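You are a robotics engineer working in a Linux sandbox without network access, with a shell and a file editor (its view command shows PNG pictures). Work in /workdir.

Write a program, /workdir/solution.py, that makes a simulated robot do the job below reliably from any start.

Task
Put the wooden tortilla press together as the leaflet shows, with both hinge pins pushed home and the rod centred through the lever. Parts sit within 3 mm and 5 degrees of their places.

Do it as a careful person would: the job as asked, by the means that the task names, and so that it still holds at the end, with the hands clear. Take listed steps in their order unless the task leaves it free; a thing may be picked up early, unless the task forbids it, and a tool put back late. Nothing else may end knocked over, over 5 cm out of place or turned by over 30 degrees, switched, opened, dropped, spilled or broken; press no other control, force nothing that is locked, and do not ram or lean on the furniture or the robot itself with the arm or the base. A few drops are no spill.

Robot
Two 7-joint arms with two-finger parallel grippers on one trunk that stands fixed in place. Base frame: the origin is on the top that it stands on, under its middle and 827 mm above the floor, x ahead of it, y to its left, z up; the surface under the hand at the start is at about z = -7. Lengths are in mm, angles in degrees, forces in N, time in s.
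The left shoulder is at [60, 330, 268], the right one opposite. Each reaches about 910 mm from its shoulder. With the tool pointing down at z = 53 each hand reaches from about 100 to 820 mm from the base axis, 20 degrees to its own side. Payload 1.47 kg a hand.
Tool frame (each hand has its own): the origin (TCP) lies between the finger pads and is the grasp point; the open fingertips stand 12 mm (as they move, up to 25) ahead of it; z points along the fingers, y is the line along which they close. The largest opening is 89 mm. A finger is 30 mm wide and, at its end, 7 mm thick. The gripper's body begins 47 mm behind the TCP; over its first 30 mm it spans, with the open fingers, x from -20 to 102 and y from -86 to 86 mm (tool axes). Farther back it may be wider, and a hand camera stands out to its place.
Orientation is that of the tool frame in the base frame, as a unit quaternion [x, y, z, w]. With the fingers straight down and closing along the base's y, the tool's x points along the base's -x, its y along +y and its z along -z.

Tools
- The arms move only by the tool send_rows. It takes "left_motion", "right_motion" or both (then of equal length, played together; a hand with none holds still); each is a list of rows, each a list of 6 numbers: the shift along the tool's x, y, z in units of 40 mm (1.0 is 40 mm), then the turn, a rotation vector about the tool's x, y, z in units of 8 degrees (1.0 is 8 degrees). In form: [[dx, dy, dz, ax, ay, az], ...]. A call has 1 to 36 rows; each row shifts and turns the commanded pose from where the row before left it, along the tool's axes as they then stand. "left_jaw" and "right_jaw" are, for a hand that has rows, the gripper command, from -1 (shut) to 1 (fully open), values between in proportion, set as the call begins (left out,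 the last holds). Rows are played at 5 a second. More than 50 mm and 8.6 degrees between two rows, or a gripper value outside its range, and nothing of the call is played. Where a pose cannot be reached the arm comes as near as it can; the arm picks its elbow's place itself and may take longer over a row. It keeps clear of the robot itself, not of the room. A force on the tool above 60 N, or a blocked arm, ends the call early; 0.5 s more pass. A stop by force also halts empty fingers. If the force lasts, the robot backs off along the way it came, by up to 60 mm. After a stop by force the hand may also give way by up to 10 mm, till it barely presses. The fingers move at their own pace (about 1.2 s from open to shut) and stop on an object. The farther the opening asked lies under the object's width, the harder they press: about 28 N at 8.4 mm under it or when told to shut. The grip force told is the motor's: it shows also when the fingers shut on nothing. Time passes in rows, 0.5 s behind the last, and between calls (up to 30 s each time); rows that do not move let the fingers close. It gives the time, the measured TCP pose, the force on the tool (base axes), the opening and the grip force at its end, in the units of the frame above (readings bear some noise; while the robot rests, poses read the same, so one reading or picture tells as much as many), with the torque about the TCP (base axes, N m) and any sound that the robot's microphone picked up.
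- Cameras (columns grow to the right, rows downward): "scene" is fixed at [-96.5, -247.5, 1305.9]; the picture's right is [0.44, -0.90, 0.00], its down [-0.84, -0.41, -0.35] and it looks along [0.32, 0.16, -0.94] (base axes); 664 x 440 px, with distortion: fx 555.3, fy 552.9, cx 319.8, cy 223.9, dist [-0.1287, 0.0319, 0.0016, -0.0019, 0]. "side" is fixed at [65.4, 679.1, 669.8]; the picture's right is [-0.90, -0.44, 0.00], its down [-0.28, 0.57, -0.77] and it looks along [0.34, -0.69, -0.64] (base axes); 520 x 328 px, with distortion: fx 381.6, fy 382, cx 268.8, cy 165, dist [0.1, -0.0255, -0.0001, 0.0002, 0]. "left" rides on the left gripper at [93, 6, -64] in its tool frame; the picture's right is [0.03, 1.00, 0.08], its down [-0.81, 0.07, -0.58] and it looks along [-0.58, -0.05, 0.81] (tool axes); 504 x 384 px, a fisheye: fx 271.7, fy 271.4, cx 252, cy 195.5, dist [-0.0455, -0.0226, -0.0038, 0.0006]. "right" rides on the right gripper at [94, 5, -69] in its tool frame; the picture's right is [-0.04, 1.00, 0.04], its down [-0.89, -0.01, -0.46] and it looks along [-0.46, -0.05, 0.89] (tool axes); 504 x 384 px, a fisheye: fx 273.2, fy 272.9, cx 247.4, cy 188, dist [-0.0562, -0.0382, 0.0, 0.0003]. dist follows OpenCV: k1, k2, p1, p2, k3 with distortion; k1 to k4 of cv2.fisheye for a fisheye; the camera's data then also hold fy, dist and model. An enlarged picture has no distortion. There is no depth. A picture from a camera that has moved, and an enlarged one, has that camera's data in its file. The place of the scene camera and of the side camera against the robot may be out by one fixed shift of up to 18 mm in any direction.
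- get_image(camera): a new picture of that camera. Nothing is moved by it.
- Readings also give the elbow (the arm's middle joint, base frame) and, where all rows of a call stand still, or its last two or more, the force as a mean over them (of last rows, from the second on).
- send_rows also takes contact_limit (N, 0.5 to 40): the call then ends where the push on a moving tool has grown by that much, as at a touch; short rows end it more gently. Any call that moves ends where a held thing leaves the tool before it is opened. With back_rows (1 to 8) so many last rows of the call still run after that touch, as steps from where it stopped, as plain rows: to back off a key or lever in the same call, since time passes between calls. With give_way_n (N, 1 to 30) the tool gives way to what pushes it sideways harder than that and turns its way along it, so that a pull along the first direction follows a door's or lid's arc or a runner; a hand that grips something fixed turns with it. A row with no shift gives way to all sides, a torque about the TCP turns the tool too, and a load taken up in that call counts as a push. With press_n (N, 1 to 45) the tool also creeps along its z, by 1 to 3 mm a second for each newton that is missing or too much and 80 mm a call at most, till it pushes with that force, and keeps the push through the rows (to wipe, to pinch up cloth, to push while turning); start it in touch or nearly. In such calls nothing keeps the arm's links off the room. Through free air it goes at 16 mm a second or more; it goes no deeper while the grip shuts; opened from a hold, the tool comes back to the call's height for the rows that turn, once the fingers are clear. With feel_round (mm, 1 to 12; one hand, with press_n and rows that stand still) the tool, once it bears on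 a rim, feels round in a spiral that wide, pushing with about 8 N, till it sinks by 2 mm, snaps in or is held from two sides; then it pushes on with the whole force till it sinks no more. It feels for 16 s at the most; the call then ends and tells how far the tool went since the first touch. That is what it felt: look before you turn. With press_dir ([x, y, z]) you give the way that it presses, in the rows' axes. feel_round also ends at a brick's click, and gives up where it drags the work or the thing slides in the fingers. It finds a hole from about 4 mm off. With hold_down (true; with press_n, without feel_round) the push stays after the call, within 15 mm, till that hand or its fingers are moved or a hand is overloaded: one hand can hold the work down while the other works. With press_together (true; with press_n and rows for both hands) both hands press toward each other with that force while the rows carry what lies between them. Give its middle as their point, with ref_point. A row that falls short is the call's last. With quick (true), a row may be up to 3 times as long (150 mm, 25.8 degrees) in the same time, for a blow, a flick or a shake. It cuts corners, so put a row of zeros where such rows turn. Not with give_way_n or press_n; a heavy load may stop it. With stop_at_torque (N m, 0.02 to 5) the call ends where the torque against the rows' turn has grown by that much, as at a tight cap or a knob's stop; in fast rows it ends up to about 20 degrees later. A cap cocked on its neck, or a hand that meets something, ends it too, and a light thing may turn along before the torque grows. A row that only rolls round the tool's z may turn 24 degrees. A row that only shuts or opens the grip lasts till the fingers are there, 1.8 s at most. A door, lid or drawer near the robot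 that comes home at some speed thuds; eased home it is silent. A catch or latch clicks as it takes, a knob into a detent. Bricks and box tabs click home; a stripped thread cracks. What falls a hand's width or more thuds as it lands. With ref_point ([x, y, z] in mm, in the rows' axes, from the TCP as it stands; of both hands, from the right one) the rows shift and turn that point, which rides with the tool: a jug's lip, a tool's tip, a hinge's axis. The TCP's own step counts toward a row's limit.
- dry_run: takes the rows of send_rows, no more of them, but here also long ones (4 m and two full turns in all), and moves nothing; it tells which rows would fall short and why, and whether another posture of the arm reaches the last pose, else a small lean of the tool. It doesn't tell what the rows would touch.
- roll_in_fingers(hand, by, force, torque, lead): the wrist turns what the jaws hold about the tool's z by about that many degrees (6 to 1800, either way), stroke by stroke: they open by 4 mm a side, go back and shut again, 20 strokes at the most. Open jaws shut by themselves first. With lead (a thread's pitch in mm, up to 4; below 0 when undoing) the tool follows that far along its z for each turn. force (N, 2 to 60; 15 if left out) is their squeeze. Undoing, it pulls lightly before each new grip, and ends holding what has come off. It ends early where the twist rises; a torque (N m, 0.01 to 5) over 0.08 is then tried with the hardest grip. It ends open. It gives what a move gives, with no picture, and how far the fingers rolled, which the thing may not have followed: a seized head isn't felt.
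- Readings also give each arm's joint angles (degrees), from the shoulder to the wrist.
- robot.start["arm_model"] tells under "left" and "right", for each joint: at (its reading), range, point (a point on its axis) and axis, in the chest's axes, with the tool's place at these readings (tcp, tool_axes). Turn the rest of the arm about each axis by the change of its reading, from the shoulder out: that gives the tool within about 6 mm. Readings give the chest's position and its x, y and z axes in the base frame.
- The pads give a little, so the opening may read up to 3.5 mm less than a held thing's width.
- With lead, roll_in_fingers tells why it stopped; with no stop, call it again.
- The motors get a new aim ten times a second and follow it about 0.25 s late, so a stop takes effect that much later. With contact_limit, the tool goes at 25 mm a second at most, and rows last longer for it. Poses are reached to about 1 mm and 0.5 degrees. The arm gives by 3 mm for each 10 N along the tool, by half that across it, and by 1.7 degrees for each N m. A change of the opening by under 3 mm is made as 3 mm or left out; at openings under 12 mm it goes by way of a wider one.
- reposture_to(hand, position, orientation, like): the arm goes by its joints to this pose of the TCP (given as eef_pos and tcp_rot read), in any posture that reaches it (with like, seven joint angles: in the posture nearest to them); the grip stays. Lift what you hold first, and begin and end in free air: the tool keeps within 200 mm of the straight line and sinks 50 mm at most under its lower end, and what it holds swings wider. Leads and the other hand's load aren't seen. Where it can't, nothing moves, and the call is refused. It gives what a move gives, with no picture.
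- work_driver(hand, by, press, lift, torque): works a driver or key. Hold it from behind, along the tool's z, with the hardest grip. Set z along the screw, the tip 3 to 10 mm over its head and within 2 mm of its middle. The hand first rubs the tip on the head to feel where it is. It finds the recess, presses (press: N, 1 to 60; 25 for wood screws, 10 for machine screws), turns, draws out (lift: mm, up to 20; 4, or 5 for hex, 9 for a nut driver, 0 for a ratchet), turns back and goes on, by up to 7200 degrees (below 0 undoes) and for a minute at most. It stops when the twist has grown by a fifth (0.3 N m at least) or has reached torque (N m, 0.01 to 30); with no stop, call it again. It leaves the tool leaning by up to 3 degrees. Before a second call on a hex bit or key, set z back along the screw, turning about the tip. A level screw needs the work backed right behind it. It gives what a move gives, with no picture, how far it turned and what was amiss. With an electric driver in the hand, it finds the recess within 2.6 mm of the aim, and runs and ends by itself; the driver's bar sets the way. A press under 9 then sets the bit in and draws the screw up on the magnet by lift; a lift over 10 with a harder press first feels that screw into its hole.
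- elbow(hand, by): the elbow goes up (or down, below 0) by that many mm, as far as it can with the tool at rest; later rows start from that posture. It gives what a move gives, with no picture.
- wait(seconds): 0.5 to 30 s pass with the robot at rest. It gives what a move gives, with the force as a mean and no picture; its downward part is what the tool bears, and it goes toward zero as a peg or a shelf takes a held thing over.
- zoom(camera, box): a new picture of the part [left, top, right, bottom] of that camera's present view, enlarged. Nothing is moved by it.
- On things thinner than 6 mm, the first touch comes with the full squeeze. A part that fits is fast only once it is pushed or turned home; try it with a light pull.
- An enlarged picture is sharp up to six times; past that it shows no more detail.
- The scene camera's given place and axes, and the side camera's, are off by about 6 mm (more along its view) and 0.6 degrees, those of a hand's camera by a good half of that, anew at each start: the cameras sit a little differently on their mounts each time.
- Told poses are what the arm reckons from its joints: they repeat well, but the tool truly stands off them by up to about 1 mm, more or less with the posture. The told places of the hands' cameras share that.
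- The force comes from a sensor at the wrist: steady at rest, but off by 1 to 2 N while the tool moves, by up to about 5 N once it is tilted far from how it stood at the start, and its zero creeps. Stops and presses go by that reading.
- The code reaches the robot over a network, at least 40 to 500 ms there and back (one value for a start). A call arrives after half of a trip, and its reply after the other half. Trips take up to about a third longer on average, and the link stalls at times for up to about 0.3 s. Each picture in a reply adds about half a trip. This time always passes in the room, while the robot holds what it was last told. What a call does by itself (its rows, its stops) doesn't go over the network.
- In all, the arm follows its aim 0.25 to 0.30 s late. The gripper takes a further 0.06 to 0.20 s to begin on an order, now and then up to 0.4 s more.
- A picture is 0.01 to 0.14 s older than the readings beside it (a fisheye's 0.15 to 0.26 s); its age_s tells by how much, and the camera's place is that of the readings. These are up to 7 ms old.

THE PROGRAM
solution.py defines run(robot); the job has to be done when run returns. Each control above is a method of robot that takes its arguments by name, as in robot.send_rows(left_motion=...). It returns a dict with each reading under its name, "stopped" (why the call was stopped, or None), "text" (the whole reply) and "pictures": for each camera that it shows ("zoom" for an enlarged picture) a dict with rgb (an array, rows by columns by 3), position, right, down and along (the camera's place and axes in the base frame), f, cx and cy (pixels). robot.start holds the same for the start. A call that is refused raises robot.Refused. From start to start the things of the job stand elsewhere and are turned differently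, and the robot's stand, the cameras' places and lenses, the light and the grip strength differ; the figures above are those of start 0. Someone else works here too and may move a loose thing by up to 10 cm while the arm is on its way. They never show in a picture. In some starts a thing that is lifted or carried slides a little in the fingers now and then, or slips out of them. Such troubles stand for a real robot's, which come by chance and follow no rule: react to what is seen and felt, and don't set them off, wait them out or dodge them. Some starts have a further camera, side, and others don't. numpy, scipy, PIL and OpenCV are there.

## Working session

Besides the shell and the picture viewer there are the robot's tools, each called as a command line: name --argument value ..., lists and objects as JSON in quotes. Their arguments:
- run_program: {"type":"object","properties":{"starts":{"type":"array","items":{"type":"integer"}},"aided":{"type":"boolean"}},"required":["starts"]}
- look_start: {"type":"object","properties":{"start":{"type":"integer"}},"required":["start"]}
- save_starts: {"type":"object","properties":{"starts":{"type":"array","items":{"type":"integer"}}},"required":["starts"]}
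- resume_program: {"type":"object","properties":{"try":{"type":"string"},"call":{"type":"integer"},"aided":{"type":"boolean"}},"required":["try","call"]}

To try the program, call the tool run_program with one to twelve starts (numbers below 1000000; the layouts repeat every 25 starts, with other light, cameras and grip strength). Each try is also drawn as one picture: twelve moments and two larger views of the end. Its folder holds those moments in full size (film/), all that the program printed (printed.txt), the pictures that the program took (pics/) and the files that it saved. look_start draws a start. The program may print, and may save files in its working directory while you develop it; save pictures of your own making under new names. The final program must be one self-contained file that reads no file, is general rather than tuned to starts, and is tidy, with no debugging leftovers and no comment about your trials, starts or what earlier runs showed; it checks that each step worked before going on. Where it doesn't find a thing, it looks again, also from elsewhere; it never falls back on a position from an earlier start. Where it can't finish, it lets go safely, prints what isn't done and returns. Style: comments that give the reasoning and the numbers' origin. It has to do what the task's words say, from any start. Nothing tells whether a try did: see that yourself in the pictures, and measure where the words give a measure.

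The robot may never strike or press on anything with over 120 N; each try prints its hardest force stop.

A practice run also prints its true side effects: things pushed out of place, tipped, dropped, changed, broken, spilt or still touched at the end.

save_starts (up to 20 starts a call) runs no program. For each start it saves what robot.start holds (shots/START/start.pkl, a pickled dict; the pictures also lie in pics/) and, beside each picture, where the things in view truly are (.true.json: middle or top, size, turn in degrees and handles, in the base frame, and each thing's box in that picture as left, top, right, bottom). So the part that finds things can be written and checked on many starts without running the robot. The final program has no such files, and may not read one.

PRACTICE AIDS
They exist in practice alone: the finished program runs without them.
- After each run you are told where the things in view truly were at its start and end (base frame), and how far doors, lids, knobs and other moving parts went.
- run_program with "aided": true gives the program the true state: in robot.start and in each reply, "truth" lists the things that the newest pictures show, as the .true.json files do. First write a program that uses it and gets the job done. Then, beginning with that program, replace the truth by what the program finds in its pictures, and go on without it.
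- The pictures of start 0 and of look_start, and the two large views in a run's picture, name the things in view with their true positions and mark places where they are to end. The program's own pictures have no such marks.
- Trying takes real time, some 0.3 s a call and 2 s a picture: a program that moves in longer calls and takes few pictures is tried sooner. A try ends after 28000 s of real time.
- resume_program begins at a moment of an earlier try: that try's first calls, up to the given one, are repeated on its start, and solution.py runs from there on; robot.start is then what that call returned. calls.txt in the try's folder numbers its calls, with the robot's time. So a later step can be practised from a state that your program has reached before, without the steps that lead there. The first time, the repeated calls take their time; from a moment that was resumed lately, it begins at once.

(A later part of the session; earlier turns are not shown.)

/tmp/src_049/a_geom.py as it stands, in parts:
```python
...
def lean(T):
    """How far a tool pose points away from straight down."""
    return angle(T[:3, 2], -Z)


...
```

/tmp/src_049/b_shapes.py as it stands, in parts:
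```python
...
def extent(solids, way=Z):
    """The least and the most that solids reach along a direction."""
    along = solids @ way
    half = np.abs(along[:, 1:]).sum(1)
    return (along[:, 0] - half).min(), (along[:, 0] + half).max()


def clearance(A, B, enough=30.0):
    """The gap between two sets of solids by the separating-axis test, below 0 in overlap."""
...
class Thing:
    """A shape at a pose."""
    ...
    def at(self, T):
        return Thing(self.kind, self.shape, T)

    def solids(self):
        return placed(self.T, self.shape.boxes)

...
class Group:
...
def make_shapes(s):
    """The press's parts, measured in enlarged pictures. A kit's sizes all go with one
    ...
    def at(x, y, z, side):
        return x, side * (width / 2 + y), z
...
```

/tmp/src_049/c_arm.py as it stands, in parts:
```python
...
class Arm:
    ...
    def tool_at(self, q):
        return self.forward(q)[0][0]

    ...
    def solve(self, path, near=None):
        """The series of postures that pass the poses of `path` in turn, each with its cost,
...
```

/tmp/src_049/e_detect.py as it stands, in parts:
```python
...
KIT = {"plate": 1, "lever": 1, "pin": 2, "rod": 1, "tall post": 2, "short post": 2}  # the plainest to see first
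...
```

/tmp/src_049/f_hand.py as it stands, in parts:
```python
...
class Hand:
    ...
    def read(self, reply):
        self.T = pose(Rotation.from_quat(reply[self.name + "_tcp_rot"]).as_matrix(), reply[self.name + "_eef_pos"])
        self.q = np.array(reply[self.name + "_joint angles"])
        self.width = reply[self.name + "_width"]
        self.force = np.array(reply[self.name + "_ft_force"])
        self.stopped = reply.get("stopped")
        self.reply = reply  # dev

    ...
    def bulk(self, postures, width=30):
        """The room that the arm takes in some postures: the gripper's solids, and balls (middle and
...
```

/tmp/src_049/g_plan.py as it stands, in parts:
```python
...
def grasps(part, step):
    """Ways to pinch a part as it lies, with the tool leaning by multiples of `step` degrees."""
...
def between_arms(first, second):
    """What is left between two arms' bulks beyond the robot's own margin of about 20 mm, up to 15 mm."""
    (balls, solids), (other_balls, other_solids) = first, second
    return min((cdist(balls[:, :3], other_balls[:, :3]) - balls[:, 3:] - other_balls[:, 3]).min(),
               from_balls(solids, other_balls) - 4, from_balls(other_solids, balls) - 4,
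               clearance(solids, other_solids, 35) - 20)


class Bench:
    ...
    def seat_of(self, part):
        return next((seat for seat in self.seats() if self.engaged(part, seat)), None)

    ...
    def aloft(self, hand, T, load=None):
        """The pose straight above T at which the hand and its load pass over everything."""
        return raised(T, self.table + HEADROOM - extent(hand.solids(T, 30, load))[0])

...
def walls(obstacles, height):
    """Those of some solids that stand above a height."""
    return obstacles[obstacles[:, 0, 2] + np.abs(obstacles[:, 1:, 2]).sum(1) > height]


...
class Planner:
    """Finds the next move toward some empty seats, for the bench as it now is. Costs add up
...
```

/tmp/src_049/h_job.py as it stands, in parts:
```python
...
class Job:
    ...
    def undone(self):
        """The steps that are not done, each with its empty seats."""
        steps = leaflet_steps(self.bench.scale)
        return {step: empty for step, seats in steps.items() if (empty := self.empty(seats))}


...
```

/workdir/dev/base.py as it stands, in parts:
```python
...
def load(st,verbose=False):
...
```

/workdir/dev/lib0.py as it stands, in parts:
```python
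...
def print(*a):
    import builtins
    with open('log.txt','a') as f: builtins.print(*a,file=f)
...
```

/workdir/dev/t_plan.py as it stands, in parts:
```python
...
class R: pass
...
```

run_program --starts '[211]'

```text
start 211: the program ran to its end; ended at 1788 s after 881 calls; force stops 0; side effects: none; picture: runs/052_start211/film.png
truly, at the start (base frame, mm): press base middle [331.0, 29.0, 13.0], turned -88.0 degrees; short hinge post middle [265.0, -251.0, 22.0], turned 47.0 degrees; tall lever post middle [416.0, -315.0, 42.0], turned -117.0 degrees; hinge pin middle [468.0, 175.0, 4.0], turned -136.0 degrees; short hinge post middle [505.0, -28.0, 12.0], turned 114.0 degrees; tall lever post middle [326.0, -262.0, 42.0], turned -127.0 degrees; hinge pin middle [176.0, -333.0, -3.0], turned 62.0 degrees; pressing plate middle [230.0, 263.0, 21.0], turned 11.0 degrees; press lever middle [355.0, -101.0, 10.0], turned 99.0 degrees; lever rod middle [230.0, -245.0, 12.0], turned -86.0 degrees; tortilla press board middle [329.0, 23.0, 2.0], turned -86.0 degrees; tortilla press leaflet middle [688.0, -17.0, 123.0], turned -74.0 degrees
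truly, at the end (base frame, mm): press base middle [332.0, 30.0, 13.0], turned -88.0 degrees; short hinge post middle [436.0, -29.0, 33.0], turned -88.0 degrees; tall lever post middle [228.0, 46.0, 53.0], turned 92.0 degrees; hinge pin middle [436.0, -26.0, 39.0], turned -88.0 degrees; short hinge post middle [432.0, 97.0, 33.0], turned -88.0 degrees; tall lever post middle [229.0, 4.0, 53.0], turned -88.0 degrees; hinge pin middle [432.0, 94.0, 39.0], turned 92.0 degrees; pressing plate middle [350.0, 31.0, 49.0], turned -88.0 degrees; press lever middle [331.0, 29.0, 80.0], turned -87.0 degrees; lever rod middle [228.0, 27.0, 80.0], turned -87.0 degrees
truly, parts that move: mill setting screw turns from 0 (shut) to 180 (open) degrees: 74.8 at the start, 74.8 to 74.8 on the way, 74.8 at the end
```

```bash
cd /workdir; grep -E "MOVE|SEEN p|TROUBLE|BRACE|SURVEY|DRY|NOWAY|refit pin|flat" runs/052_start211/log.txt | sed 's/  */ /g' | cut -c1-230 | awk '$1>400 && $1<1500'; cat dev/t_plan.py dev/t_why3.py dev/t_odd.py
```

```text
 449 SEEN plate [1.71 0. 0.14]
 449 MOVE plate right 0.73 [328.92 28.99 78.72] -> [349.47 30.42 49.58] True lean 0 0 [ -0. -19. 29.14] [-1. 0. -0.] 41.947599999999994
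 496 SEEN plate [0.75 0. 0.06]
 507 MOVE pin right 4.38 [455.18 163.55 29.17] -> [436.31 -44.61 40.25] True lean 9 15 [-20.19 -0. 20.19] [ 0.97 -0. 0.26] 32.6806
 529 refit pin 2 0.8 1.0 [ 1.01 -0.51 -1.57 -0.02 5.01 -2.98]
 529 TROUBLE Trouble('the pin lies otherwise than thought')
 542 MOVE pin right 4.14 [457.03 165.76 28.98] -> [436.74 -44.65 39.44] True lean 4 15 [-20.19 -0. 20.19] [ 0.97 -0. 0.26] 32.6806
 562 refit pin 2 0.89 1.0 [ 0.12 0.65 -0.93 -0.01 3.94 2.39]
 562 TROUBLE Trouble('the pin lies otherwise than thought')
 573 MOVE pin right 4.16 [458.23 166.84 29.08] -> [436.74 -44.8 39.61] True lean 0 15 [-20.19 -0. 20.19] [ 0.97 -0. 0.26] 32.6806
 595 refit pin 2 0.91 1.0 [-0.1 0.07 -0.05 0.02 0. -0.09]
 604 refit pin 3 0.9 0.98 [-0.17 -0.37 0.55 -0.02 0.05 0.07]
 639 BRACE left [431.48 92.25 82.37] 20
 717 refit pin 2 0.94 0.91 [-1.41 0.47 -1.35 0. -4.85 0.13]
 717 SEEN pin [20.68 0.99 4.81]
 719 MOVE pin right 1.52 [438.62 -92.04 52.23] -> [436.37 -24.9 39.74] True lean 5 0 [-45.2 -0. 17.33] [-1. 0. -0.] 0
 734 BRACE left [431.38 97.79 79.54] 0
 843 refit pin 2 1.12 1.0 [ 0.85 -0.54 -2.04 0.02 2.93 -0.75]
 843 SEEN pin [0.38 2.14 3.12]
 988 MOVE pin left 20.02 [ 180.99 -334.23 21.9 ] -> [400. 20. 56.32] False lean 17 17 [-3.13 6.65 24.8 ] [-0.97 -0.07 -0.25] 15.413599999999999
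1039 refit pin 2 1.02 0.97 [ 0.86 0.87 -1.47 -0.12 0.13 1.15]
1047 DRY 0 mm and 0.0 degrees; no clear posture reaches the last pose from here; it does with the tool turned by [-13.0, 7.0, 4.0] degrees about the base axes)
1048 DRY 0 mm and 0.0 degrees; no clear posture reaches the last pose from here; it does with the tool turned by [-13.0, 7.0, 4.0] degrees about the base axes)
1050 DRY 0 mm and 0.0 degrees; no clear posture reaches the last pose from here; it does with the tool turned by [-13.0, 7.0, 4.0] degrees about the base axes)
1050 DRY 0 mm and 0.0 degrees; no clear posture reaches the last pose from here; it does with the tool turned by [-13.0, 7.0, 4.0] degrees about the base axes)
1050 TROUBLE NoWay('out of reach')
1074 refit pin 4 0.98 1.0 [-0.82 0.13 2.11 -0.02 -2.93 0.86]
1337 refit pin 2 0.79 1.0 [ 0.61 -0.54 0.87 0.04 0.26 -0.35]
1337 SEEN pin None
exec(open('/workdir/dev/base.py').read())
note=lambda *a:0
class R: pass
def play(j,out=print):
    b=j.bench;ok=True
    for name,seats in leaflet_steps(b.scale).items():
        for k in range(8):
            if not j.empty(seats): break
            t=time.time();pl=Planner(b,j.empty(seats))
            try: m=pl.next_move()
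            except Trouble as e:
                ok=False;p=[p for p in b.loose if p.kind==seats[0].kind][0];out('  NONE',e,p.T[:3,3],round(time.time()-t,1));p.T=b.base.T@j.empty(seats)[0].T;continue
            out(f" {m.part.kind[:5]} {m.hand.name[0]} {m.cost:.1f} {lean(m.part.T@m.grasp.T):.0f}/{lean(m.goal.T@m.grasp.T):.0f}",'PUSH' if not m.grasp.width else '' if m.goal.seat else f'STAGE{m.goal.T[:3,3].round()}',f'{time.time()-t:.0f}s',end=';')
            m.part.T=upright(m.part.kind,m.goal.T)
    out();return ok
def setup(st):
    r=R();r.start=pickle.load(open(f'/workdir/shots/{st}/start.pkl','rb'));j=Job(r);b=j.bench
    s,tb,Th=pickle.load(open(f'/workdir/v/stock{st}.pkl','rb'));SH=make_shapes(s);b.scale,b.shapes,b.table=s,SH,tb
    for k,T in Th:
        (b.press if k=='base' else b.loose if k in KIT else b.fixed).append(Thing(k,SH[k],T))
        if k=='leaflet': b.fixed.append(Thing('stand',SH["leaflet's stand"],T))
    return j
if __name__=='__main__':
  for st in map(int,sys.argv[1:]):
    print('start',st,end=':');play(setup(st))
__name__='x';exec(open('/workdir/dev/t_plan.py').read())
st=10
r=R();r.start=pickle.load(open(f'shots/{st}/start.pkl','rb'));tr=json.load(open(f'shots/{st}/pics/000_scene.true.json'))['things']
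j=Job(r);b=j.bench;from_truth(b,tr);p=[p for p in b.loose if p.kind=='short post'][0];pl=Planner(b,list(leaflet_steps(b.scale).values())[0]);h=b.hands[1]
G=list(grasps(p,15));print(len(G))
for g in G[:12]:
    O=list(pl.seat_options(p,g))
    print(g.T[:3,3],g.width,g.cost,pl.visit(h,p,g,None,[p]),len(O),[pl.visit(h,p,g,o[1],[p]) for o in O])
exec(open('/workdir/dev/t_plan.py').read().split("if __name__")[0])
for st in map(int,sys.argv[1:]):
    j=setup(st);b=j.bench;seen=set()
    for p in b.loose:
        if p.kind=='lever': p.T=upright('lever',raised(p.T@turn(Y,90),.5))
        if 'post' in p.kind and p.kind not in seen and p.T[2,2]>.9: p.T=p.T@turn(X,180);seen.add(p.kind)
    print('start',st,end=':');play(j)
```

```bash
cd /workdir && grep -E "MOVE|SEEN p|TROUBLE|BRACE|SURVEY|DRY|NOWAY|refit pin|flat" runs/052_start211/log.txt | sed 's/  */ /g' | cut -c1-230 | awk '$1>=1050' | head -50; cat dev/hooks.py | head -70; cat dev/moment.py; ls v/*.pkl | head -80 | tr '\n' ' '; nproc
```

```text
1050 DRY 0 mm and 0.0 degrees; no clear posture reaches the last pose from here; it does with the tool turned by [-13.0, 7.0, 4.0] degrees about the base axes)
1050 DRY 0 mm and 0.0 degrees; no clear posture reaches the last pose from here; it does with the tool turned by [-13.0, 7.0, 4.0] degrees about the base axes)
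1050 TROUBLE NoWay('out of reach')
1074 refit pin 4 0.98 1.0 [-0.82 0.13 2.11 -0.02 -2.93 0.86]
1337 refit pin 2 0.79 1.0 [ 0.61 -0.54 0.87 0.04 0.26 -0.35]
1337 SEEN pin None
1557 MOVE rod left 4.49 [ 228.53 -238.31 33.87] -> [ 420. -140. 2.61] False lean 6 7 [ 6.93 0. 22.43] [-0.99 0. 0.13] 23.4136
1739 MOVE pin left 12.02 [ 179.6 -309.13 25.04] -> [430.38 115.51 39.37] True lean 34 40 [-26.25 -6.98 26.04] [-0.79 0.16 -0.59] 32.6806
1778 refit pin 2 0.95 0.97 [-0.68 0.84 -0.21 -0.05 -0.1 0.46]
1788 refit pin 3 0.95 0.85 [-0.13 0.16 0.25 -0. -0.13 0.02]
1828 BRACE right [437.71 -25.18 78.75] 0
1913 refit pin 2 1.08 0.92 [-1.02 0.08 -2.25 0. -0.02 0.89]
1913 SEEN pin [17.65 1.61 1.18]
1914 MOVE pin left 1.45 [427.61 158.73 54.49] -> [431.58 95.97 38.89] True lean 0 0 [-45.2 -0. 17.33] [-1. 0. -0.] 0
1930 BRACE right [437.49 -26.67 78.7 ] 0
2025 refit pin 2 1.1 1.0 [ 1.14 0.26 0.08 -0. -0.03 -0.02]
2025 SEEN pin [0.09 0.65 0.14]
2045 refit pin 4 1.0 1.0 [-0.52 0.23 -0. -0. 0. -0.07]
2045 refit pin 4 1.07 1.0 [-0.23 -0.01 0.65 0. 0.03 0.05]
2047 MOVE tall post left 1.59 [ 325.45 -261.15 87.05] -> [229.13 4.71 53.06] True lean 0 0 [-0. -0. 44.92] [-0. -1. -0.] 34.534
2145 MOVE tall post right 2.42 [ 414.68 -314.14 64.7 ] -> [226.93 46.52 52.87] True lean 0 0 [-0. 0. 22.61] [-1. 0. -0.] 47.5078
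2251 MOVE lever right 1.68 [ 354.71 -100.79 28.44] -> [330.27 30.63 81.2 ] True lean 0 0 [ 0. -0. 18.1] [-0. -1. -0.] 37.314099999999996
2341 MOVE lever right 1.06 [332.29 31.33 96.58] -> [329.61 31.58 80.73] True lean 0 0 [ 0. 0.02 18.1 ] [-0. -1. -0.] 37.314099999999996
2403 MOVE lever right 1.06 [329.4 29.59 99.17] -> [330.01 31.49 81.07] True lean 0 0 [ 0. -0. 18.1] [-0. -1. -0.] 37.314099999999996
2458 MOVE rod right 6.72 [ 425.81 -138.84 24.14] -> [225.47 68.68 79.88] True lean 0 0 [ 4.98 -0. 22.1 ] [ 1. -0. -0.] 23.4136
2557 MOVE rod right 0.17 [225. 131.22 91.02] -> [228.28 26.59 81.16] True lean 4 0 [58.35 -0. 17.33] [ 1. -0. -0.] 0
2618 refit pin 4 1.0 1.0 [ 0.78 0.43 -0.77 -0. -0.06 0.04]
2619 refit pin 4 1.11 1.0 [-0.03 0.18 0. 0. -0. -0.23]


# ---- dev hooks ----
import os, pickle, time, traceback
np.set_printoptions(suppress=True, linewidth=200, precision=2)
_t0 = time.time(); _n = [0]
def note(*a):
    with open('log.txt', 'a') as f: print(f'{time.time()-_t0:4.0f}', *a, file=f)
def show(tag, views, things, others):
    ims = []
    for v in views:
        im = (255*(v.rgb/255.)**0.7).astype('u1')
        for t in things:
            L = carry(t.T, t.shape.outline(carry(inv(t.T), v.T[:3, 3]))[:, :3]); L = L[v.shows(L, others + [o for o in things if o is not t])]
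            u = np.round(v.pixels(L)).astype(int); im[u[:, 1], u[:, 0]] = (0, 255, 0)
        ims.append(cv2.resize(im, (504, 504)))
    _n[0] += 1
    pickle.dump(dict(tag=tag,views=[dict(rgb=cv2.imencode('.png',v.rgb)[1],T=v.T,f=v.f,cast=v.cast,c=v.centre,near=[(t.kind,t.shape.boxes,t.T) for t in v.near]) for v in views[-4:]],things=[(t.kind,t.T) for t in things],others=[(t.kind,t.T) for t in others],scale=_job[0].bench.scale),open(f'f{_n[0]:03d}.pkl','wb'))
    if ims: cv2.imwrite(f'f{_n[0]:03d}_{tag}.jpg', np.hstack(ims[-4:])[..., ::-1], [cv2.IMWRITE_JPEG_QUALITY, 90]); note('   pic', _n[0])
_run = run; _job = []; _init = Job.__init__
def _init2(self, robot): _job.append(self); _init(self, robot)
Job.__init__ = _init2
def run(robot):
    try: _run(robot)
    except BaseException:
        note(traceback.format_exc()); raise SystemExit('crash, see log')
def keep_survey(job, overviews):
    _n[0] += 1; b = job.bench; views = sum(overviews, [])
    pickle.dump(dict(tag='survey',sizes=[len(o) for o in overviews],table=b.table,views=[dict(rgb=cv2.imencode('.png',v.rgb)[1],T=v.T,f=v.f,cast=v.cast,c=v.centre,near=[(t.kind,t.shape.boxes,t.T) for t in v.near]) for v in views],things=[(t.kind,t.T) for t in b.press],others=[(t.kind,t.T) for t in b.fixed+b.loose],scale=b.scale),open(f'f{_n[0]:03d}.pkl','wb')); note('   survey pic', _n[0])
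    if _n[0] == 1:
        pickle.dump({k: v for k, v in job.robot.start.items()}, open('start.pkl', 'wb'))
_KIND={'press base':'base','short hinge post':'short post','tall lever post':'tall post','hinge pin':'pin','pressing plate':'plate','press lever':'lever','lever rod':'rod','tortilla press board':'board'}
def _truth(robot, cams=('scene',)):
    out = []
    for c in cams:
        tr = robot.get_image(camera=c).get('truth') or []
        if isinstance(tr, dict): tr = tr.get('things') or [x for v in tr.values() for x in (v['things'] if isinstance(v, dict) else v)]
        out += [x for x in tr if x['name'] in _KIND and not any(o['centre'] == x['centre'] and o['name'] == x['name'] for o in out)]
    return out
def _judge(robot):
    tr = _truth(robot, ('scene', _job[0].hand.name))
    b = [x for x in tr if x['name'] == 'press base']
    if not b: return
    s = b[0]['size'][1] / 270; seats = [t for v in leaflet_steps(s).values() for t in v]
    def errs(d):
        B = pose(at=b[0]['centre']) @ turn(Z, b[0]['yaw'] + d)
        return [(_KIND[x['name']], min(np.linalg.norm((B @ t.T)[:3, 3] - x['centre']) for t in seats if t.kind == _KIND[x['name']])) for x in tr if _KIND[x['name']] in [t.kind for t in seats]]
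    E = min((errs(d) for d in np.linspace(-.5, .5, 11)), key=lambda E: sum(min(e, 5) ** 2 for _, e in E))
    note('JUDGE DONE', len(E), ' '.join(f'{k[:5]} {e:.1f}' for k, e in E))
_withdraw = Job.withdraw
def _withdraw2(self):
    _withdraw(self)
    try: _judge(self.robot)
    except Exception: note(traceback.format_exc())
Job.withdraw = _withdraw2
_keep = keep_survey
def keep_survey(job, overviews):
    _keep(job, overviews)
    try:
        f = f'f{_n[0]:03d}.pkl'; D = pickle.load(open(f, 'rb')); D['truth'] = _truth(job.robot); pickle.dump(D, open(f, 'wb')); _tr[:] = D['truth']
    except Exception: note(traceback.format_exc())
import fcntl
_Stock = Stocktaking; _tr = []
class Stocktaking:
    def __init__(self, *a): self.a = a
    def run(self):
        while True:
            for k in range(3):
                with open(f'/tmp/stock{k}.lock', 'w') as f:
                    try: fcntl.flock(f, fcntl.LOCK_EX | fcntl.LOCK_NB)
import sys,re,json,os
# moment.py RUN 'MOVE rod' [k]: call number and last picture before that log line
run,pat=sys.argv[1:3];k=int(sys.argv[3]) if len(sys.argv)>3 else 0
L=open(f'/workdir/runs/{run}/log.txt').read().splitlines();i=[i for i,l in enumerate(L) if pat in l][k]
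n=int([l for l in L[:i] if ' pic ' in l][-1].split()[-1])
t=float(next(l for l in L[i:] if ' swing ' in l).split()[-1])
C=open(f'/workdir/runs/{run}/calls.txt').read().splitlines()
print(n,t,[c[:70] for c in C if re.search(rf'\b{t:.1f}\b|\b{t:.0f} s',c)])
f='/workdir/dev/resume.json';cfg=json.load(open(f)) if os.path.exists(f) else []
json.dump([c for c in cfg if abs(c[2]-t)>1]+[[run,n,t]],open(f,'w'))
v/stock0.pkl v/stock1.pkl v/stock10.pkl v/stock11.pkl v/stock12.pkl v/stock13.pkl v/stock14.pkl v/stock15.pkl v/stock16.pkl v/stock17.pkl v/stock18.pkl v/stock19.pkl v/stock2.pkl v/stock20.pkl v/stock21.pkl v/stock22.pkl v/stock23.pkl v/stock24.pkl v/stock3.pkl v/stock4.pkl v/stock5.pkl v/stock6.pkl v/stock7.pkl v/stock8.pkl v/stock9.pkl v/stock_026_start4_1.pkl v/stock_026_start4_47.pkl v/stock_027_start2_102.pkl v/stock_030_start28_1.pkl v/stock_032_start28_1.pkl v/stock_033_start51_114.pkl v/stock_033_start51_86.pkl v/stock_036_start106_59.pkl v/stock_036_start107_1.pkl v/stock_036_start107_44.pkl v/stock_037_start15_1.pkl v/stock_041_start154_1.pkl 2
```

```bash
cd /workdir && python - <<'E'
import json,glob,numpy as np
n=0
for f in sorted(glob.glob('shots/*/pics/000_scene.true.json'),key=lambda f:int(f.split('/')[1])):
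    st=int(f.split('/')[1]);n+=1;seen=set()
    for g in glob.glob(f'shots/{st}/pics/*.true.json'):
      for t in json.load(open(g))['things']:
        c=np.array(t['centre'])
        if t['name'] in('hinge pin','short hinge post','tall lever post','lever rod') and tuple(c) not in seen:
            seen.add(tuple(c))
            d=min(np.hypot(c[0]-60,c[1]-s) for s in(-330,330))
            if d<150: print(st,st%25,t['name'],c,t['yaw'],round(d))
print(n)
E
ls runs/052_start211/*.pkl | tr '\n' ' ' | sed 's/runs.052_start211.//g'; grep -nE "pic |MOVE|TROUBLE" runs/052_start211/log.txt | sed 's/  */ /g' | cut -c1-60 | sed -n 45,75p
```

```text
6 6 tall lever post [ 193. -264.   33.] 85.0 148
7 7 lever rod [ 194. -298.   18.] -95.0 138
11 11 hinge pin [ 177. -331.   -3.] 62.0 117
172 22 hinge pin [ 171. -331.    0.] 90.0 111
197 22 hinge pin [ 175. -333.    0.] 84.0 115
199 24 hinge pin [ 201. -360.    9.] -3.0 144
211 11 hinge pin [ 176. -333.   -3.] 62.0 116
222 22 hinge pin [ 141. -334.    0.] 113.0 81
247 22 hinge pin [ 179. -334.   -1.] 82.0 119
297 22 hinge pin [ 177. -334.   -1.] 83.0 117
31
f001.pkl f002.pkl f003.pkl f004.pkl f005.pkl f006.pkl f007.pkl f008.pkl f009.pkl f010.pkl f011.pkl f012.pkl f013.pkl f014.pkl f015.pkl f016.pkl f017.pkl f018.pkl f019.pkl f020.pkl f021.pkl f022.pkl f023.pkl f024.pkl f025.pkl f026.pkl f027.pkl f028.pkl f029.pkl f030.pkl f031.pkl f032.pkl f033.pkl f034.pkl f035.pkl f036.pkl f037.pkl f038.pkl f039.pkl f040.pkl f041.pkl f042.pkl f043.pkl f044.pkl f045.pkl f046.pkl f047.pkl f048.pkl f049.pkl f050.pkl f051.pkl f052.pkl f053.pkl f054.pkl f055.pkl f056.pkl f057.pkl f058.pkl f059.pkl f060.pkl f061.pkl f062.pkl f063.pkl f064.pkl f065.pkl f066.pkl f067.pkl f068.pkl f069.pkl f070.pkl f071.pkl f072.pkl f073.pkl f074.pkl f075.pkl f076.pkl f077.pkl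 f078.pkl f079.pkl f080.pkl f081.pkl f082.pkl f083.pkl f084.pkl f085.pkl f086.pkl f087.pkl f088.pkl f089.pkl f090.pkl f091.pkl f092.pkl f093.pkl f094.pkl f095.pkl f096.pkl f097.pkl f098.pkl f099.pkl f100.pkl f101.pkl f102.pkl f103.pkl f104.pkl f105.pkl f106.pkl f107.pkl f108.pkl f109.pkl f110.pkl f111.pkl f112.pkl f113.pkl f114.pkl f115.pkl f116.pkl f117.pkl f118.pkl f119.pkl f120.pkl f121.pkl f122.pkl f123.pkl f124.pkl f125.pkl f126.pkl f127.pkl f128.pkl f129.pkl f130.pkl f131.pkl f132.pkl f133.pkl start.pkl 304: 573 MOVE pin right 4.16 [458.23 166.84 29.08] -> [436.7
310: 586 pic 37
317: 595 pic 38
322: 605 pic 39
329: 620 pic 40
332: 622 pic 41
341: 655 pic 42
344: 657 pic 43
365: 717 pic 44
369: 717 pic 45
371: 719 MOVE pin right 1.52 [438.62 -92.04 52.23] -> [436.3
404: 843 pic 46
408: 843 pic 47
410: 988 MOVE pin left 20.02 [ 180.99 -334.23 21.9 ] -> [400
422:1039 pic 48
431:1050 TROUBLE NoWay('out of reach')
441:1072 pic 49
445:1072 pic 50
449:1073 pic 51
453:1073 pic 52
457:1074 pic 53
468:1337 pic 54
470:1557 MOVE rod left 4.49 [ 228.53 -238.31 33.87] -> [ 420
480:1598 pic 55
485:1609 pic 56
492:1624 pic 57
504:1655 pic 58
506:1739 MOVE pin left 12.02 [ 179.6 -309.13 25.04] -> [430.
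512:1768 pic 59
520:1778 pic 60
525:1789 pic 61
```

```bash
cd /workdir && cat src/c_arm.py; sed -n 1,21p src/g_plan.py
```

```text
# ---------------------------------------------------------------------------
# Arm kinematics
# ---------------------------------------------------------------------------

class Arm:
    """Kinematics from robot.start["arm_model"]. Left to itself the elbow wanders low and
    into joint limits, so each posture is chosen here and handed to reposture_to."""

    SWIVELS = np.arange(-75.0, 76.0, 15.0)  # tried values of joint 3, the spare freedom

    def __init__(self, model, chest):
        self.at = np.array(model["at"])
        self.low, self.high = np.array(model["range"]).T
        self.points = carry(chest, model["point"])
        self.axes = unit(np.array(model["axis"])) @ chest[:3, :3].T
        self.tool = chest @ pose(np.array(model["tool_axes"]).T, model["tcp"])
        self.cross = np.array([np.cross(np.eye(3), a) for a in self.axes])

    def forward(self, q):
        """Tool poses, joint places and joint axes for a batch of postures."""
        phi = np.radians(np.atleast_2d(q) - self.at)[:, :, None, None]
        spins = np.eye(3) + np.sin(phi) * self.cross + (1 - np.cos(phi)) * (self.cross @ self.cross)
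        R, t = np.tile(np.eye(3), (len(phi), 1, 1)), np.zeros((len(phi), 3))
        points, axes = [], []
        for j in range(7):
            points.append(R @ self.points[j] + t)
            axes.append(R @ self.axes[j])
            R = R @ spins[:, j]
            t = points[j] - R @ self.points[j]
        T = np.tile(np.eye(4), (len(phi), 1, 1))
        T[:, :3, :3], T[:, :3, 3] = R, t
        return T @ self.tool, np.stack(points, 1), np.stack(axes, 1)

    def tool_at(self, q):
        return self.forward(q)[0][0]

    def toward(self, q, goal, rounds):
        """Newton steps from a batch of postures to a tool pose, with joint 3 held."""
        free = [0, 1, 3, 4, 5, 6]
        q = q.copy()
        for _ in range(rounds):
            T, points, axes = self.forward(q)
            twist = Rotation.from_matrix(goal[:3, :3] @ T[:, :3, :3].transpose(0, 2, 1)).as_rotvec()
            error = np.c_[(goal[:3, 3] - T[:, :3, 3]) / 300, twist]  # 300 mm weigh as a radian
            if np.abs(error).max() < 1e-4:
                break
            J = np.concatenate([np.cross(axes, T[:, None, :3, 3] - points) / 300, axes], 2)[:, free]
            step = np.linalg.solve(J @ J.transpose(0, 2, 1) + 1e-3 * np.eye(6), J @ error[..., None])[..., 0]
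            q[:, free] += np.degrees(step / np.maximum(1, np.abs(step).max(1, keepdims=True) / 0.5))
        return q, np.abs(error).max(1) < 3e-3

    def allows(self, q):
        """Whether postures keep off the joints' ends. Joint 4 under 30 degrees is an almost
        stretched arm, where rows go astray; from 166 on the arm is folded onto itself."""
        return (np.minimum(q - self.low, self.high - q).min(-1) > 7) & (q[..., 3] > 30) & (q[..., 3] < 160)

    def solve(self, path, near=None):
        """The series of postures that pass the poses of `path` in turn, each with its cost,
        the best first. `near` favours little joint travel."""
        reach = path[0][:2, 3] - self.points[0, :2]
        bearing = np.degrees(np.arctan2(reach[1], reach[0])) * self.axes[0, 2]
        q = np.array([[bearing - 0.8 * s, -15, s, 110, 0, 70, roll]
                      for s in self.SWIVELS for roll in (-90, 90)])
        cost = np.zeros(len(q))
        postures = []
        for goal in path:
            q, reached = self.toward(q, goal, 8 if postures else 25)
            q = q if postures else (q + 180) % 360 - 180
            postures.append(q)
            margin = np.minimum(q - self.low, self.high - q)
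            joints = self.forward(q)[1]
            elbow = joints[:, 3] - self.points[0]
            inward = np.maximum(0, -elbow[:, 1] * np.sign(self.points[0, 1]) - 120)
            here = (np.maximum(0, 1 - margin / 45) ** 2).sum(1) * 3 + (q[:, 2] / 70) ** 2 \
                + (inward / 150) ** 2 + np.maximum(0, (55 - q[:, 3]) / 20) ** 2
            # The elbow stays above the shoulder, and the wrist in front of the robot's mast.
            good = reached & self.allows(q) & (joints[:, 3, 2] > 270) & (joints[:, 5, 0] > 30)
            cost = np.maximum(cost, np.where(good, here, np.inf))
            alive = np.isfinite(cost)
            if not alive.any():
                return []
            q, cost, postures = q[alive], cost[alive], [p[alive] for p in postures]
        if near is not None:
            cost = cost + np.abs(postures[0] - near).max(1) / 200
        return [(np.array(postures)[:, i], cost[i]) for i in cost.argsort()]


# ---------------------------------------------------------------------------
# Where parts belong, and how to hold them
# ---------------------------------------------------------------------------

class Seat:
    """A part's place in the base's frame; it goes in along its own axis `way`, by `depth` mm."""

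    def __init__(self, kind, T, way, depth):
        self.kind, self.T, self.way, self.depth = kind, T, way, depth


Grasp = namedtuple("Grasp", "T width cost pinch")  # the tool in the part's frame; what is not pinched is pushed
Goal = namedtuple("Goal", "T run seat")  # where a part is left, and its last stretch in its own frame
Move = namedtuple("Move", "cost hand part grasp opening goal")

STEEPEST = 62  # picking with more of a lean, the cable box would touch the table
HEADROOM = 135  # the finished press stands 114 mm above the table
```

```bash
cd /workdir && cat > dev/t_211.py <<'E'
exec(open('/workdir/dev/t_plan.py').read().split("if __name__")[0])
def state(run,n):
    r=R();r.start=pickle.load(open(f'/workdir/runs/{run}/start.pkl','rb'));j=Job(r);b=j.bench
    D=pickle.load(open(f'/workdir/runs/{run}/f{n:03d}.pkl','rb'));s=D['scale'];SH=make_shapes(s);b.scale,b.shapes=s,SH
    L=[Thing(k,SH.get(k,SH["leaflet's stand"]),T) for k,T in D['things']+D['others']]
    b.press=[t for t in L if t.kind=='base'];b.fixed=[t for t in L if t.kind not in KIT and t.kind!='base']
    b.loose=[t for t in L if t.kind in KIT and t.kind!='base']
    board,=[t for t in L if t.kind=='board'];b.table=extent(board.solids())[0]
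    for h in j.hands: h.q=h.parked.copy();h.T=h.aim=h.arm.tool_at(h.q)
    seats,*_=j.undone().values()
    return j,seats
if __name__=='__main__':
    j,seats=state('052_start211',48);b=j.bench
    print(b.table,[(t.kind,t.T[:3,3].round()) for t in b.fixed+b.loose])
    p,=[t for t in b.loose if t.kind=='pin' and not b.seat_of(t)];rod,=[t for t in b.loose if t.kind=='rod']
    print(p.T)
    pl=Planner(b,seats);h=b.hands[0];out=[]
    for g in grasps(p,7.5):
        T=p.T@g.T
        c1,_=pl.room(h,[T],g,b.solids([p]));c2,_=pl.room(h,[T],g,b.solids([p,rod]))
        if c2<np.inf:
            sol=h.arm.solve([b.aloft(h,T,p.at(inv(g.T))),T],h.q)
            room=max([between_arms(h.bulk(q),b.parked[h]) for q,_ in sol[:3]],default=-99)
            out.append((round(room,1),round(g.cost,1),round(c1,1),round(c2,1),round(sol[0][1],1) if sol else None,round(lean(T)),round(g.width),T[:3,0],T[:3,2]))
    print(len(out))
    for o in sorted(out,key=lambda o:-o[0])[:50]: print(*o)
E
time python dev/t_211.py
```

```text
-10.363675844378886 [('board', array([328.,  23.,  -1.])), ('leaflet', array([594., -43.,  -5.])), ('stand', array([594., -43.,  -5.])), ('pin', array([ 175., -332.,   -5.])), ('lever', array([ 355., -101.,   10.])), ('rod', array([ 229., -245.,   11.])), ('tall post', array([ 325., -261.,   42.])), ('tall post', array([ 415., -314.,   42.]))]
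[[  -0.47    0.88   -0.05  175.41]
 [  -0.87   -0.48   -0.1  -332.36]
 [  -0.11    0.      0.99   -4.64]
 [   0.      0.      0.      1.  ]]
16
9.8 4.6 inf 0.8 1.4 54 7 [-0.18 -0.57  0.8 ] [-0.44 -0.68 -0.59]
9.2 4.7 0.8 0.8 1.4 47 7 [-0.24 -0.66  0.71] [-0.41 -0.6  -0.69]
3.1 2.5 inf 0.6 1.5 54 7 [-0.28 -0.52  0.81] [-0.38 -0.71 -0.59]
2.7 5.8 1.5 1.5 1.5 28 7 [ 0.32  0.87 -0.38] [-0.39 -0.25 -0.89]
1.8 5.2 inf 1.1 1.5 34 17 [ 0.54  0.68 -0.5 ] [-0.07 -0.56 -0.83]
0.8 4.5 0.9 0.9 1.4 39 7 [-0.29 -0.73  0.62] [-0.38 -0.51 -0.77]
-1.7 3.9 1.1 1.1 1.5 25 7 [ 0.38  0.84 -0.4 ] [-0.29 -0.3  -0.91]
-2.9 5.1 1.3 1.3 1.7 22 7 [ 0.37  0.89 -0.27] [-0.34 -0.13 -0.93]
-4.0 2.8 0.7 0.7 1.4 46 7 [-0.33 -0.61  0.72] [-0.34 -0.63 -0.69]
-6.9 5.8 1.5 1.5 1.5 28 7 [-0.32 -0.87  0.38] [-0.39 -0.25 -0.89]
-8.4 3.6 1.1 1.1 2.0 17 7 [ 0.41  0.9  -0.14] [-0.29 -0.02 -0.96]
-11.1 5.1 1.3 1.3 1.7 22 7 [-0.37 -0.89  0.27] [-0.34 -0.13 -0.93]
-12.5 4.3 1.0 1.0 1.4 32 7 [-0.34 -0.79  0.51] [-0.34 -0.41 -0.85]
-21.7 3.9 1.5 1.5 1.5 25 7 [-0.38 -0.84  0.4 ] [-0.29 -0.3  -0.91]
-99 5.2 1.3 1.3 None 22 7 [ 0.43  0.9  -0.01] [-0.35  0.16 -0.92]
-99 5.2 1.3 1.3 None 22 7 [-0.43 -0.9   0.01] [-0.35  0.16 -0.92]
real	0m1.990s
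user	0m1.653s
sys	0m0.121s
```

```bash
cd /workdir && cat > dev/t_211b.py <<'E'
exec(open('/workdir/dev/t_211.py').read().split("\nif __name__")[0])
j,seats=state('052_start211',48);b=j.bench
print(pickle.load(open('/workdir/runs/052_start211/f001.pkl','rb'))['table'],b.shapes['board'].boxes)
p,=[t for t in b.loose if t.kind=='pin' and not b.seat_of(t)];rod,=[t for t in b.loose if t.kind=='rod']
pl=Planner(b,seats);h=b.hands[0];out=[]
S=b.solids([p]);board=b.fixed[0]
obs=dict(table=S[:1],col=b.trunk[5:7],plate=b.trunk[7:8],board=board.solids(),rod=rod.solids())
G=list(grasps(p,7.5));print(len(G));cnt=Counter()
for g in G:
    T=p.T@g.T
    solids=np.concatenate([h.solids(T,w) for w in (g.width,g.width+8)]);low=extent(solids)[0]
    cl={k:(clearance(solids,walls(o,low+2),8) if len(walls(o,low+2)) else 8) for k,o in obs.items()}
    bad=tuple(k for k,c in cl.items() if c<=1.2);cnt[round(g.width),bad]+=1
    if 'col' not in bad:
        sol=h.arm.solve([b.aloft(h,T,p.at(inv(g.T))),T],h.q)
        room=max([between_arms(h.bulk(q),b.parked[h]) for q,_ in sol[:3]],default=-99)
        if room>-3: out.append((round(room,1),round(g.cost,1),round(lean(T)),round(g.width),T[:3,0],T[:3,2],{k:round(float(c),1) for k,c in cl.items() if c<8}))
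for k,v in sorted(cnt.items()): print(k,v)
for o in sorted(out,key=lambda o:-min([c for k,c in o[-1].items() if k!='rod'],default=8))[:45]: print(*o)
E
time python dev/t_211b.py; grep -n "def finger_boxes" -B12 -A16 src/b_shapes.py
```

```text
-7.0 [[[-361.41 -152.91   -9.27]
  [ 361.41  152.91    0.  ]]

 [[ 208.04   90.35    0.  ]
  [ 236.77  122.79   13.9 ]]

 [[ 286.81   90.35    0.  ]
  [ 315.54  122.79   13.9 ]]

 [[ 209.9     5.1     0.  ]
  [ 234.92   41.24   13.9 ]]

 [[ 288.67    5.1     0.  ]
  [ 313.69   41.24   13.9 ]]

 [[ 227.97 -130.66    0.  ]
  [ 235.38 -110.28   13.9 ]]

 [[ 283.57 -130.66    0.  ]
  [ 290.98 -110.28   13.9 ]]

 [[ 246.5   -65.8     0.  ]
  [ 253.92  -45.41    9.27]]

 [[-226.11  114.91    0.  ]
  [-218.7   135.3     9.27]]]
412
(7, ()) 13
(7, ('board', 'rod')) 8
(7, ('col',)) 128
(7, ('col', 'board', 'rod')) 6
(7, ('col', 'rod')) 1
(7, ('rod',)) 2
(7, ('table', 'board', 'rod')) 10
(7, ('table', 'col')) 6
(7, ('table', 'col', 'board', 'rod')) 2
(17, ('board',)) 35
(17, ('board', 'rod')) 12
(17, ('col',)) 15
(17, ('col', 'board')) 113
(17, ('table', 'board', 'rod')) 9
(17, ('table', 'col', 'board')) 2
(17, ('table', 'col', 'plate')) 1
(17, ('table', 'col', 'plate', 'board')) 13
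(61, ('board',)) 3
(61, ('col', 'board')) 14
(61, ('col', 'plate')) 2
(61, ('col', 'plate', 'board')) 9
(61, ('plate', 'board')) 2
(61, ('table', 'board')) 3
(61, ('table', 'col', 'plate', 'board')) 3
3.1 2.5 54 7 [-0.28 -0.52  0.81] [-0.38 -0.71 -0.59] {'board': 5.6, 'rod': -0.4}
9.8 4.6 54 7 [-0.18 -0.57  0.8 ] [-0.44 -0.68 -0.59] {'board': 4.5, 'rod': 1.1}
9.2 4.7 47 7 [-0.24 -0.66  0.71] [-0.41 -0.6  -0.69] {'board': 4.4}
0.8 4.5 39 7 [-0.29 -0.73  0.62] [-0.38 -0.51 -0.77] {'board': 4.0}
-1.7 3.9 25 7 [ 0.38  0.84 -0.4 ] [-0.29 -0.3  -0.91] {'col': 4.4, 'board': 3.1}
-2.9 5.1 22 7 [ 0.37  0.89 -0.27] [-0.34 -0.13 -0.93] {'board': 2.3}
2.7 5.8 28 7 [ 0.32  0.87 -0.38] [-0.39 -0.25 -0.89] {'board': 1.8}
1.8 5.2 34 17 [ 0.54  0.68 -0.5 ] [-0.07 -0.56 -0.83] {'col': 3.2, 'board': 1.2, 'rod': -1.5}
-0.5 3.9 61 7 [-0.23 -0.42  0.88] [-0.42 -0.77 -0.48] {'col': 2.9, 'board': 0.9, 'rod': -14.1}
-2.6 3.7 54 17 [-0.38 -0.47  0.8 ] [-0.33 -0.74 -0.59] {'col': 2.3, 'board': -0.4, 'rod': 0.5}
3.0 4.3 32 7 [ 0.34  0.79 -0.51] [-0.34 -0.41 -0.85] {'col': 7.0, 'board': -2.1, 'rod': -5.2}
10.3 4.3 61 7 [-0.12 -0.48  0.87] [-0.46 -0.75 -0.48] {'board': -2.9, 'rod': -13.1}
7.8 2.8 32 17 [ 0.48  0.71 -0.51] [-0.16 -0.51 -0.85] {'board': -3.0, 'rod': -2.3}
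11.1 1.9 54 17 [-0.28 -0.52  0.81] [-0.38 -0.71 -0.59] {'board': -3.6, 'rod': -0.5}
15 3.7 54 17 [-0.18 -0.57  0.8 ] [-0.44 -0.68 -0.59] {'board': -3.7, 'rod': 2.7}
1.7 1.8 46 17 [-0.33 -0.61  0.72] [-0.34 -0.63 -0.69] {'board': -3.8}
15 3.4 47 17 [-0.24 -0.66  0.71] [-0.41 -0.6  -0.69] {'board': -3.9}
11.6 3.2 39 17 [-0.29 -0.73  0.62] [-0.38 -0.51 -0.77] {'board': -4.3}
11.3 1.3 31 17 [ 0.41  0.75 -0.52] [-0.25 -0.46 -0.86] {'col': 7.7, 'board': -4.7, 'rod': -3.0}
14.9 2.8 32 17 [ 0.34  0.79 -0.51] [-0.34 -0.41 -0.85] {'board': -4.8, 'rod': 0.8}
-1.5 2.8 32 17 [-0.34 -0.79  0.51] [-0.34 -0.41 -0.85] {'board': -4.8}
15 5.2 34 17 [ 0.27  0.83 -0.5 ] [-0.43 -0.36 -0.83] {'board': -5.2, 'rod': 4.6}
4.3 1.1 24 17 [ 0.44  0.81 -0.4 ] [-0.19 -0.35 -0.92] {'col': 3.7, 'board': -5.2}
10.9 5.2 34 17 [-0.27 -0.83  0.5 ] [-0.43 -0.36 -0.83] {'board': -5.2}
10.0 2.2 25 17 [ 0.38  0.84 -0.4 ] [-0.29 -0.3  -0.91] {'col': 7.3, 'board': -5.3}
13.8 4.7 28 17 [ 0.32  0.87 -0.38] [-0.39 -0.25 -0.89] {'board': -5.8}
-0.0 4.7 28 17 [-0.32 -0.87  0.38] [-0.39 -0.25 -0.89] {'board': -5.8}
3.8 1.7 18 17 [ 0.41  0.87 -0.28] [-0.24 -0.19 -0.95] {'col': 4.2, 'board': -5.9}
9.1 4.0 22 17 [ 0.37  0.89 -0.27] [-0.34 -0.13 -0.93] {'board': -6.3}
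4.3 3.1 17 17 [ 0.41  0.9  -0.14] [-0.29 -0.02 -0.96] {'board': -6.7}
7.3 1.9 61 7 [-0.23 -0.42  0.88] [-0.42 -0.77 -0.48] {'board': -6.7, 'rod': -14.5}
-0.1 4.3 61 7 [-0.34 -0.37  0.87] [-0.37 -0.79 -0.48] {'col': 3.9, 'board': -7.0, 'rod': -12.8}
-0.5 1.7 15 17 [ 0.45  0.89 -0.02] [-0.24  0.1  -0.97] {'col': 5.9, 'board': -7.1}
9.1 3.0 15 17 [ 0.45  0.89 -0.02] [-0.24  0.1  -0.97] {'board': -7.7}
6.4 3.8 11 17 [ 0.44  0.89 -0.15] [-0.18 -0.07 -0.98] {'board': -7.7}
8.7 4.4 16 17 [ 0.46  0.84 -0.28] [-0.13 -0.24 -0.96] {'col': 6.1, 'board': -7.7}
-2.4 1.7 8 17 [ 0.46  0.89 -0.02] [-0.12  0.04 -0.99] {'col': 5.2, 'board': -7.8}
12.2 3.2 39 17 [ 0.45  0.64 -0.62] [-0.22 -0.59 -0.77] {'board': -8.1, 'rod': -14.5}
15 3.9 61 17 [-0.12 -0.48  0.87] [-0.46 -0.75 -0.48] {'board': -8.1, 'rod': -11.5}
13.7 1.6 39 17 [ 0.37  0.69 -0.62] [-0.3  -0.55 -0.78] {'board': -8.3, 'rod': -15.2}
15 3.2 39 17 [ 0.29  0.73 -0.62] [-0.38 -0.51 -0.77] {'board': -9.2, 'rod': -11.8}
11.0 3.9 61 17 [-0.34 -0.37  0.87] [-0.37 -0.79 -0.48] {'board': -11.7, 'rod': -13.6}
15 1.8 61 17 [-0.23 -0.42  0.88] [-0.42 -0.77 -0.48] {'board': -11.9, 'rod': -14.8}
7.6 4.5 39 7 [ 0.29  0.73 -0.62] [-0.38 -0.51 -0.77] {'board': -15.5, 'rod': -19.9}
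2.6 4.5 39 7 [ 0.45  0.64 -0.62] [-0.22 -0.59 -0.77] {'col': 2.5, 'board': -16.2, 'rod': -21.9}
298-            most = 5 * (way is X) if kind in ROUND else min(3, int(45 / step))
299-            tilts.append([turn(axis, k * step) for k in range(-most, most + 1)])
300-        for roll, pitch in itertools.product(*tilts):
301-            yield raised(pitch @ roll @ rest, -extent(placed(pitch @ roll @ rest, shape.boxes))[0])
302-
303-
304-def fingertip(width):
305-    """How far the fingertips stand ahead of the TCP: they swing on 52 mm links that are
306-    upright at an opening of 20 mm."""
307-    return 25.3 - 52 + np.sqrt(52 ** 2 - (width / 2 - 10) ** 2)
308-
309-
310:def finger_boxes(width):
311-    """Pads, their backing, and the links up to the gripper's body, in the tool frame."""
312-    w, tip = width / 2, fingertip(width)
313-    return np.array([b for side in (-1, 1) for b in (
314-        box(15.3, (side * w, side * (w + 7.5)), (tip - 39, tip)),
315-        box(8, (side * w, side * (w + 15)), (tip - 45, tip - 9)),
316-        box(14, (side * w, side * (w + 17)), (tip - 75, tip - 39)),
317-        box(8, (side * w, side * (w + 28)), (tip - 80, tip - 46)),
318-        box(8, (side * w, side * min(w + 51, 87)), (tip - 90, tip - 56)))])
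319-
320-
321-def gripper_in_sight(T, width):
322-    """What a hand's camera can see of its own gripper."""
323-    return Thing("gripper", Blocks([*(finger_boxes(width) + [[-0.7], [0.7]]), box((-20, 32), 51, (-90, -46))]), T)
324-
325-
326-def open_finger_outline(width):
real	0m2.019s
user	0m1.896s
sys	0m0.060s
```

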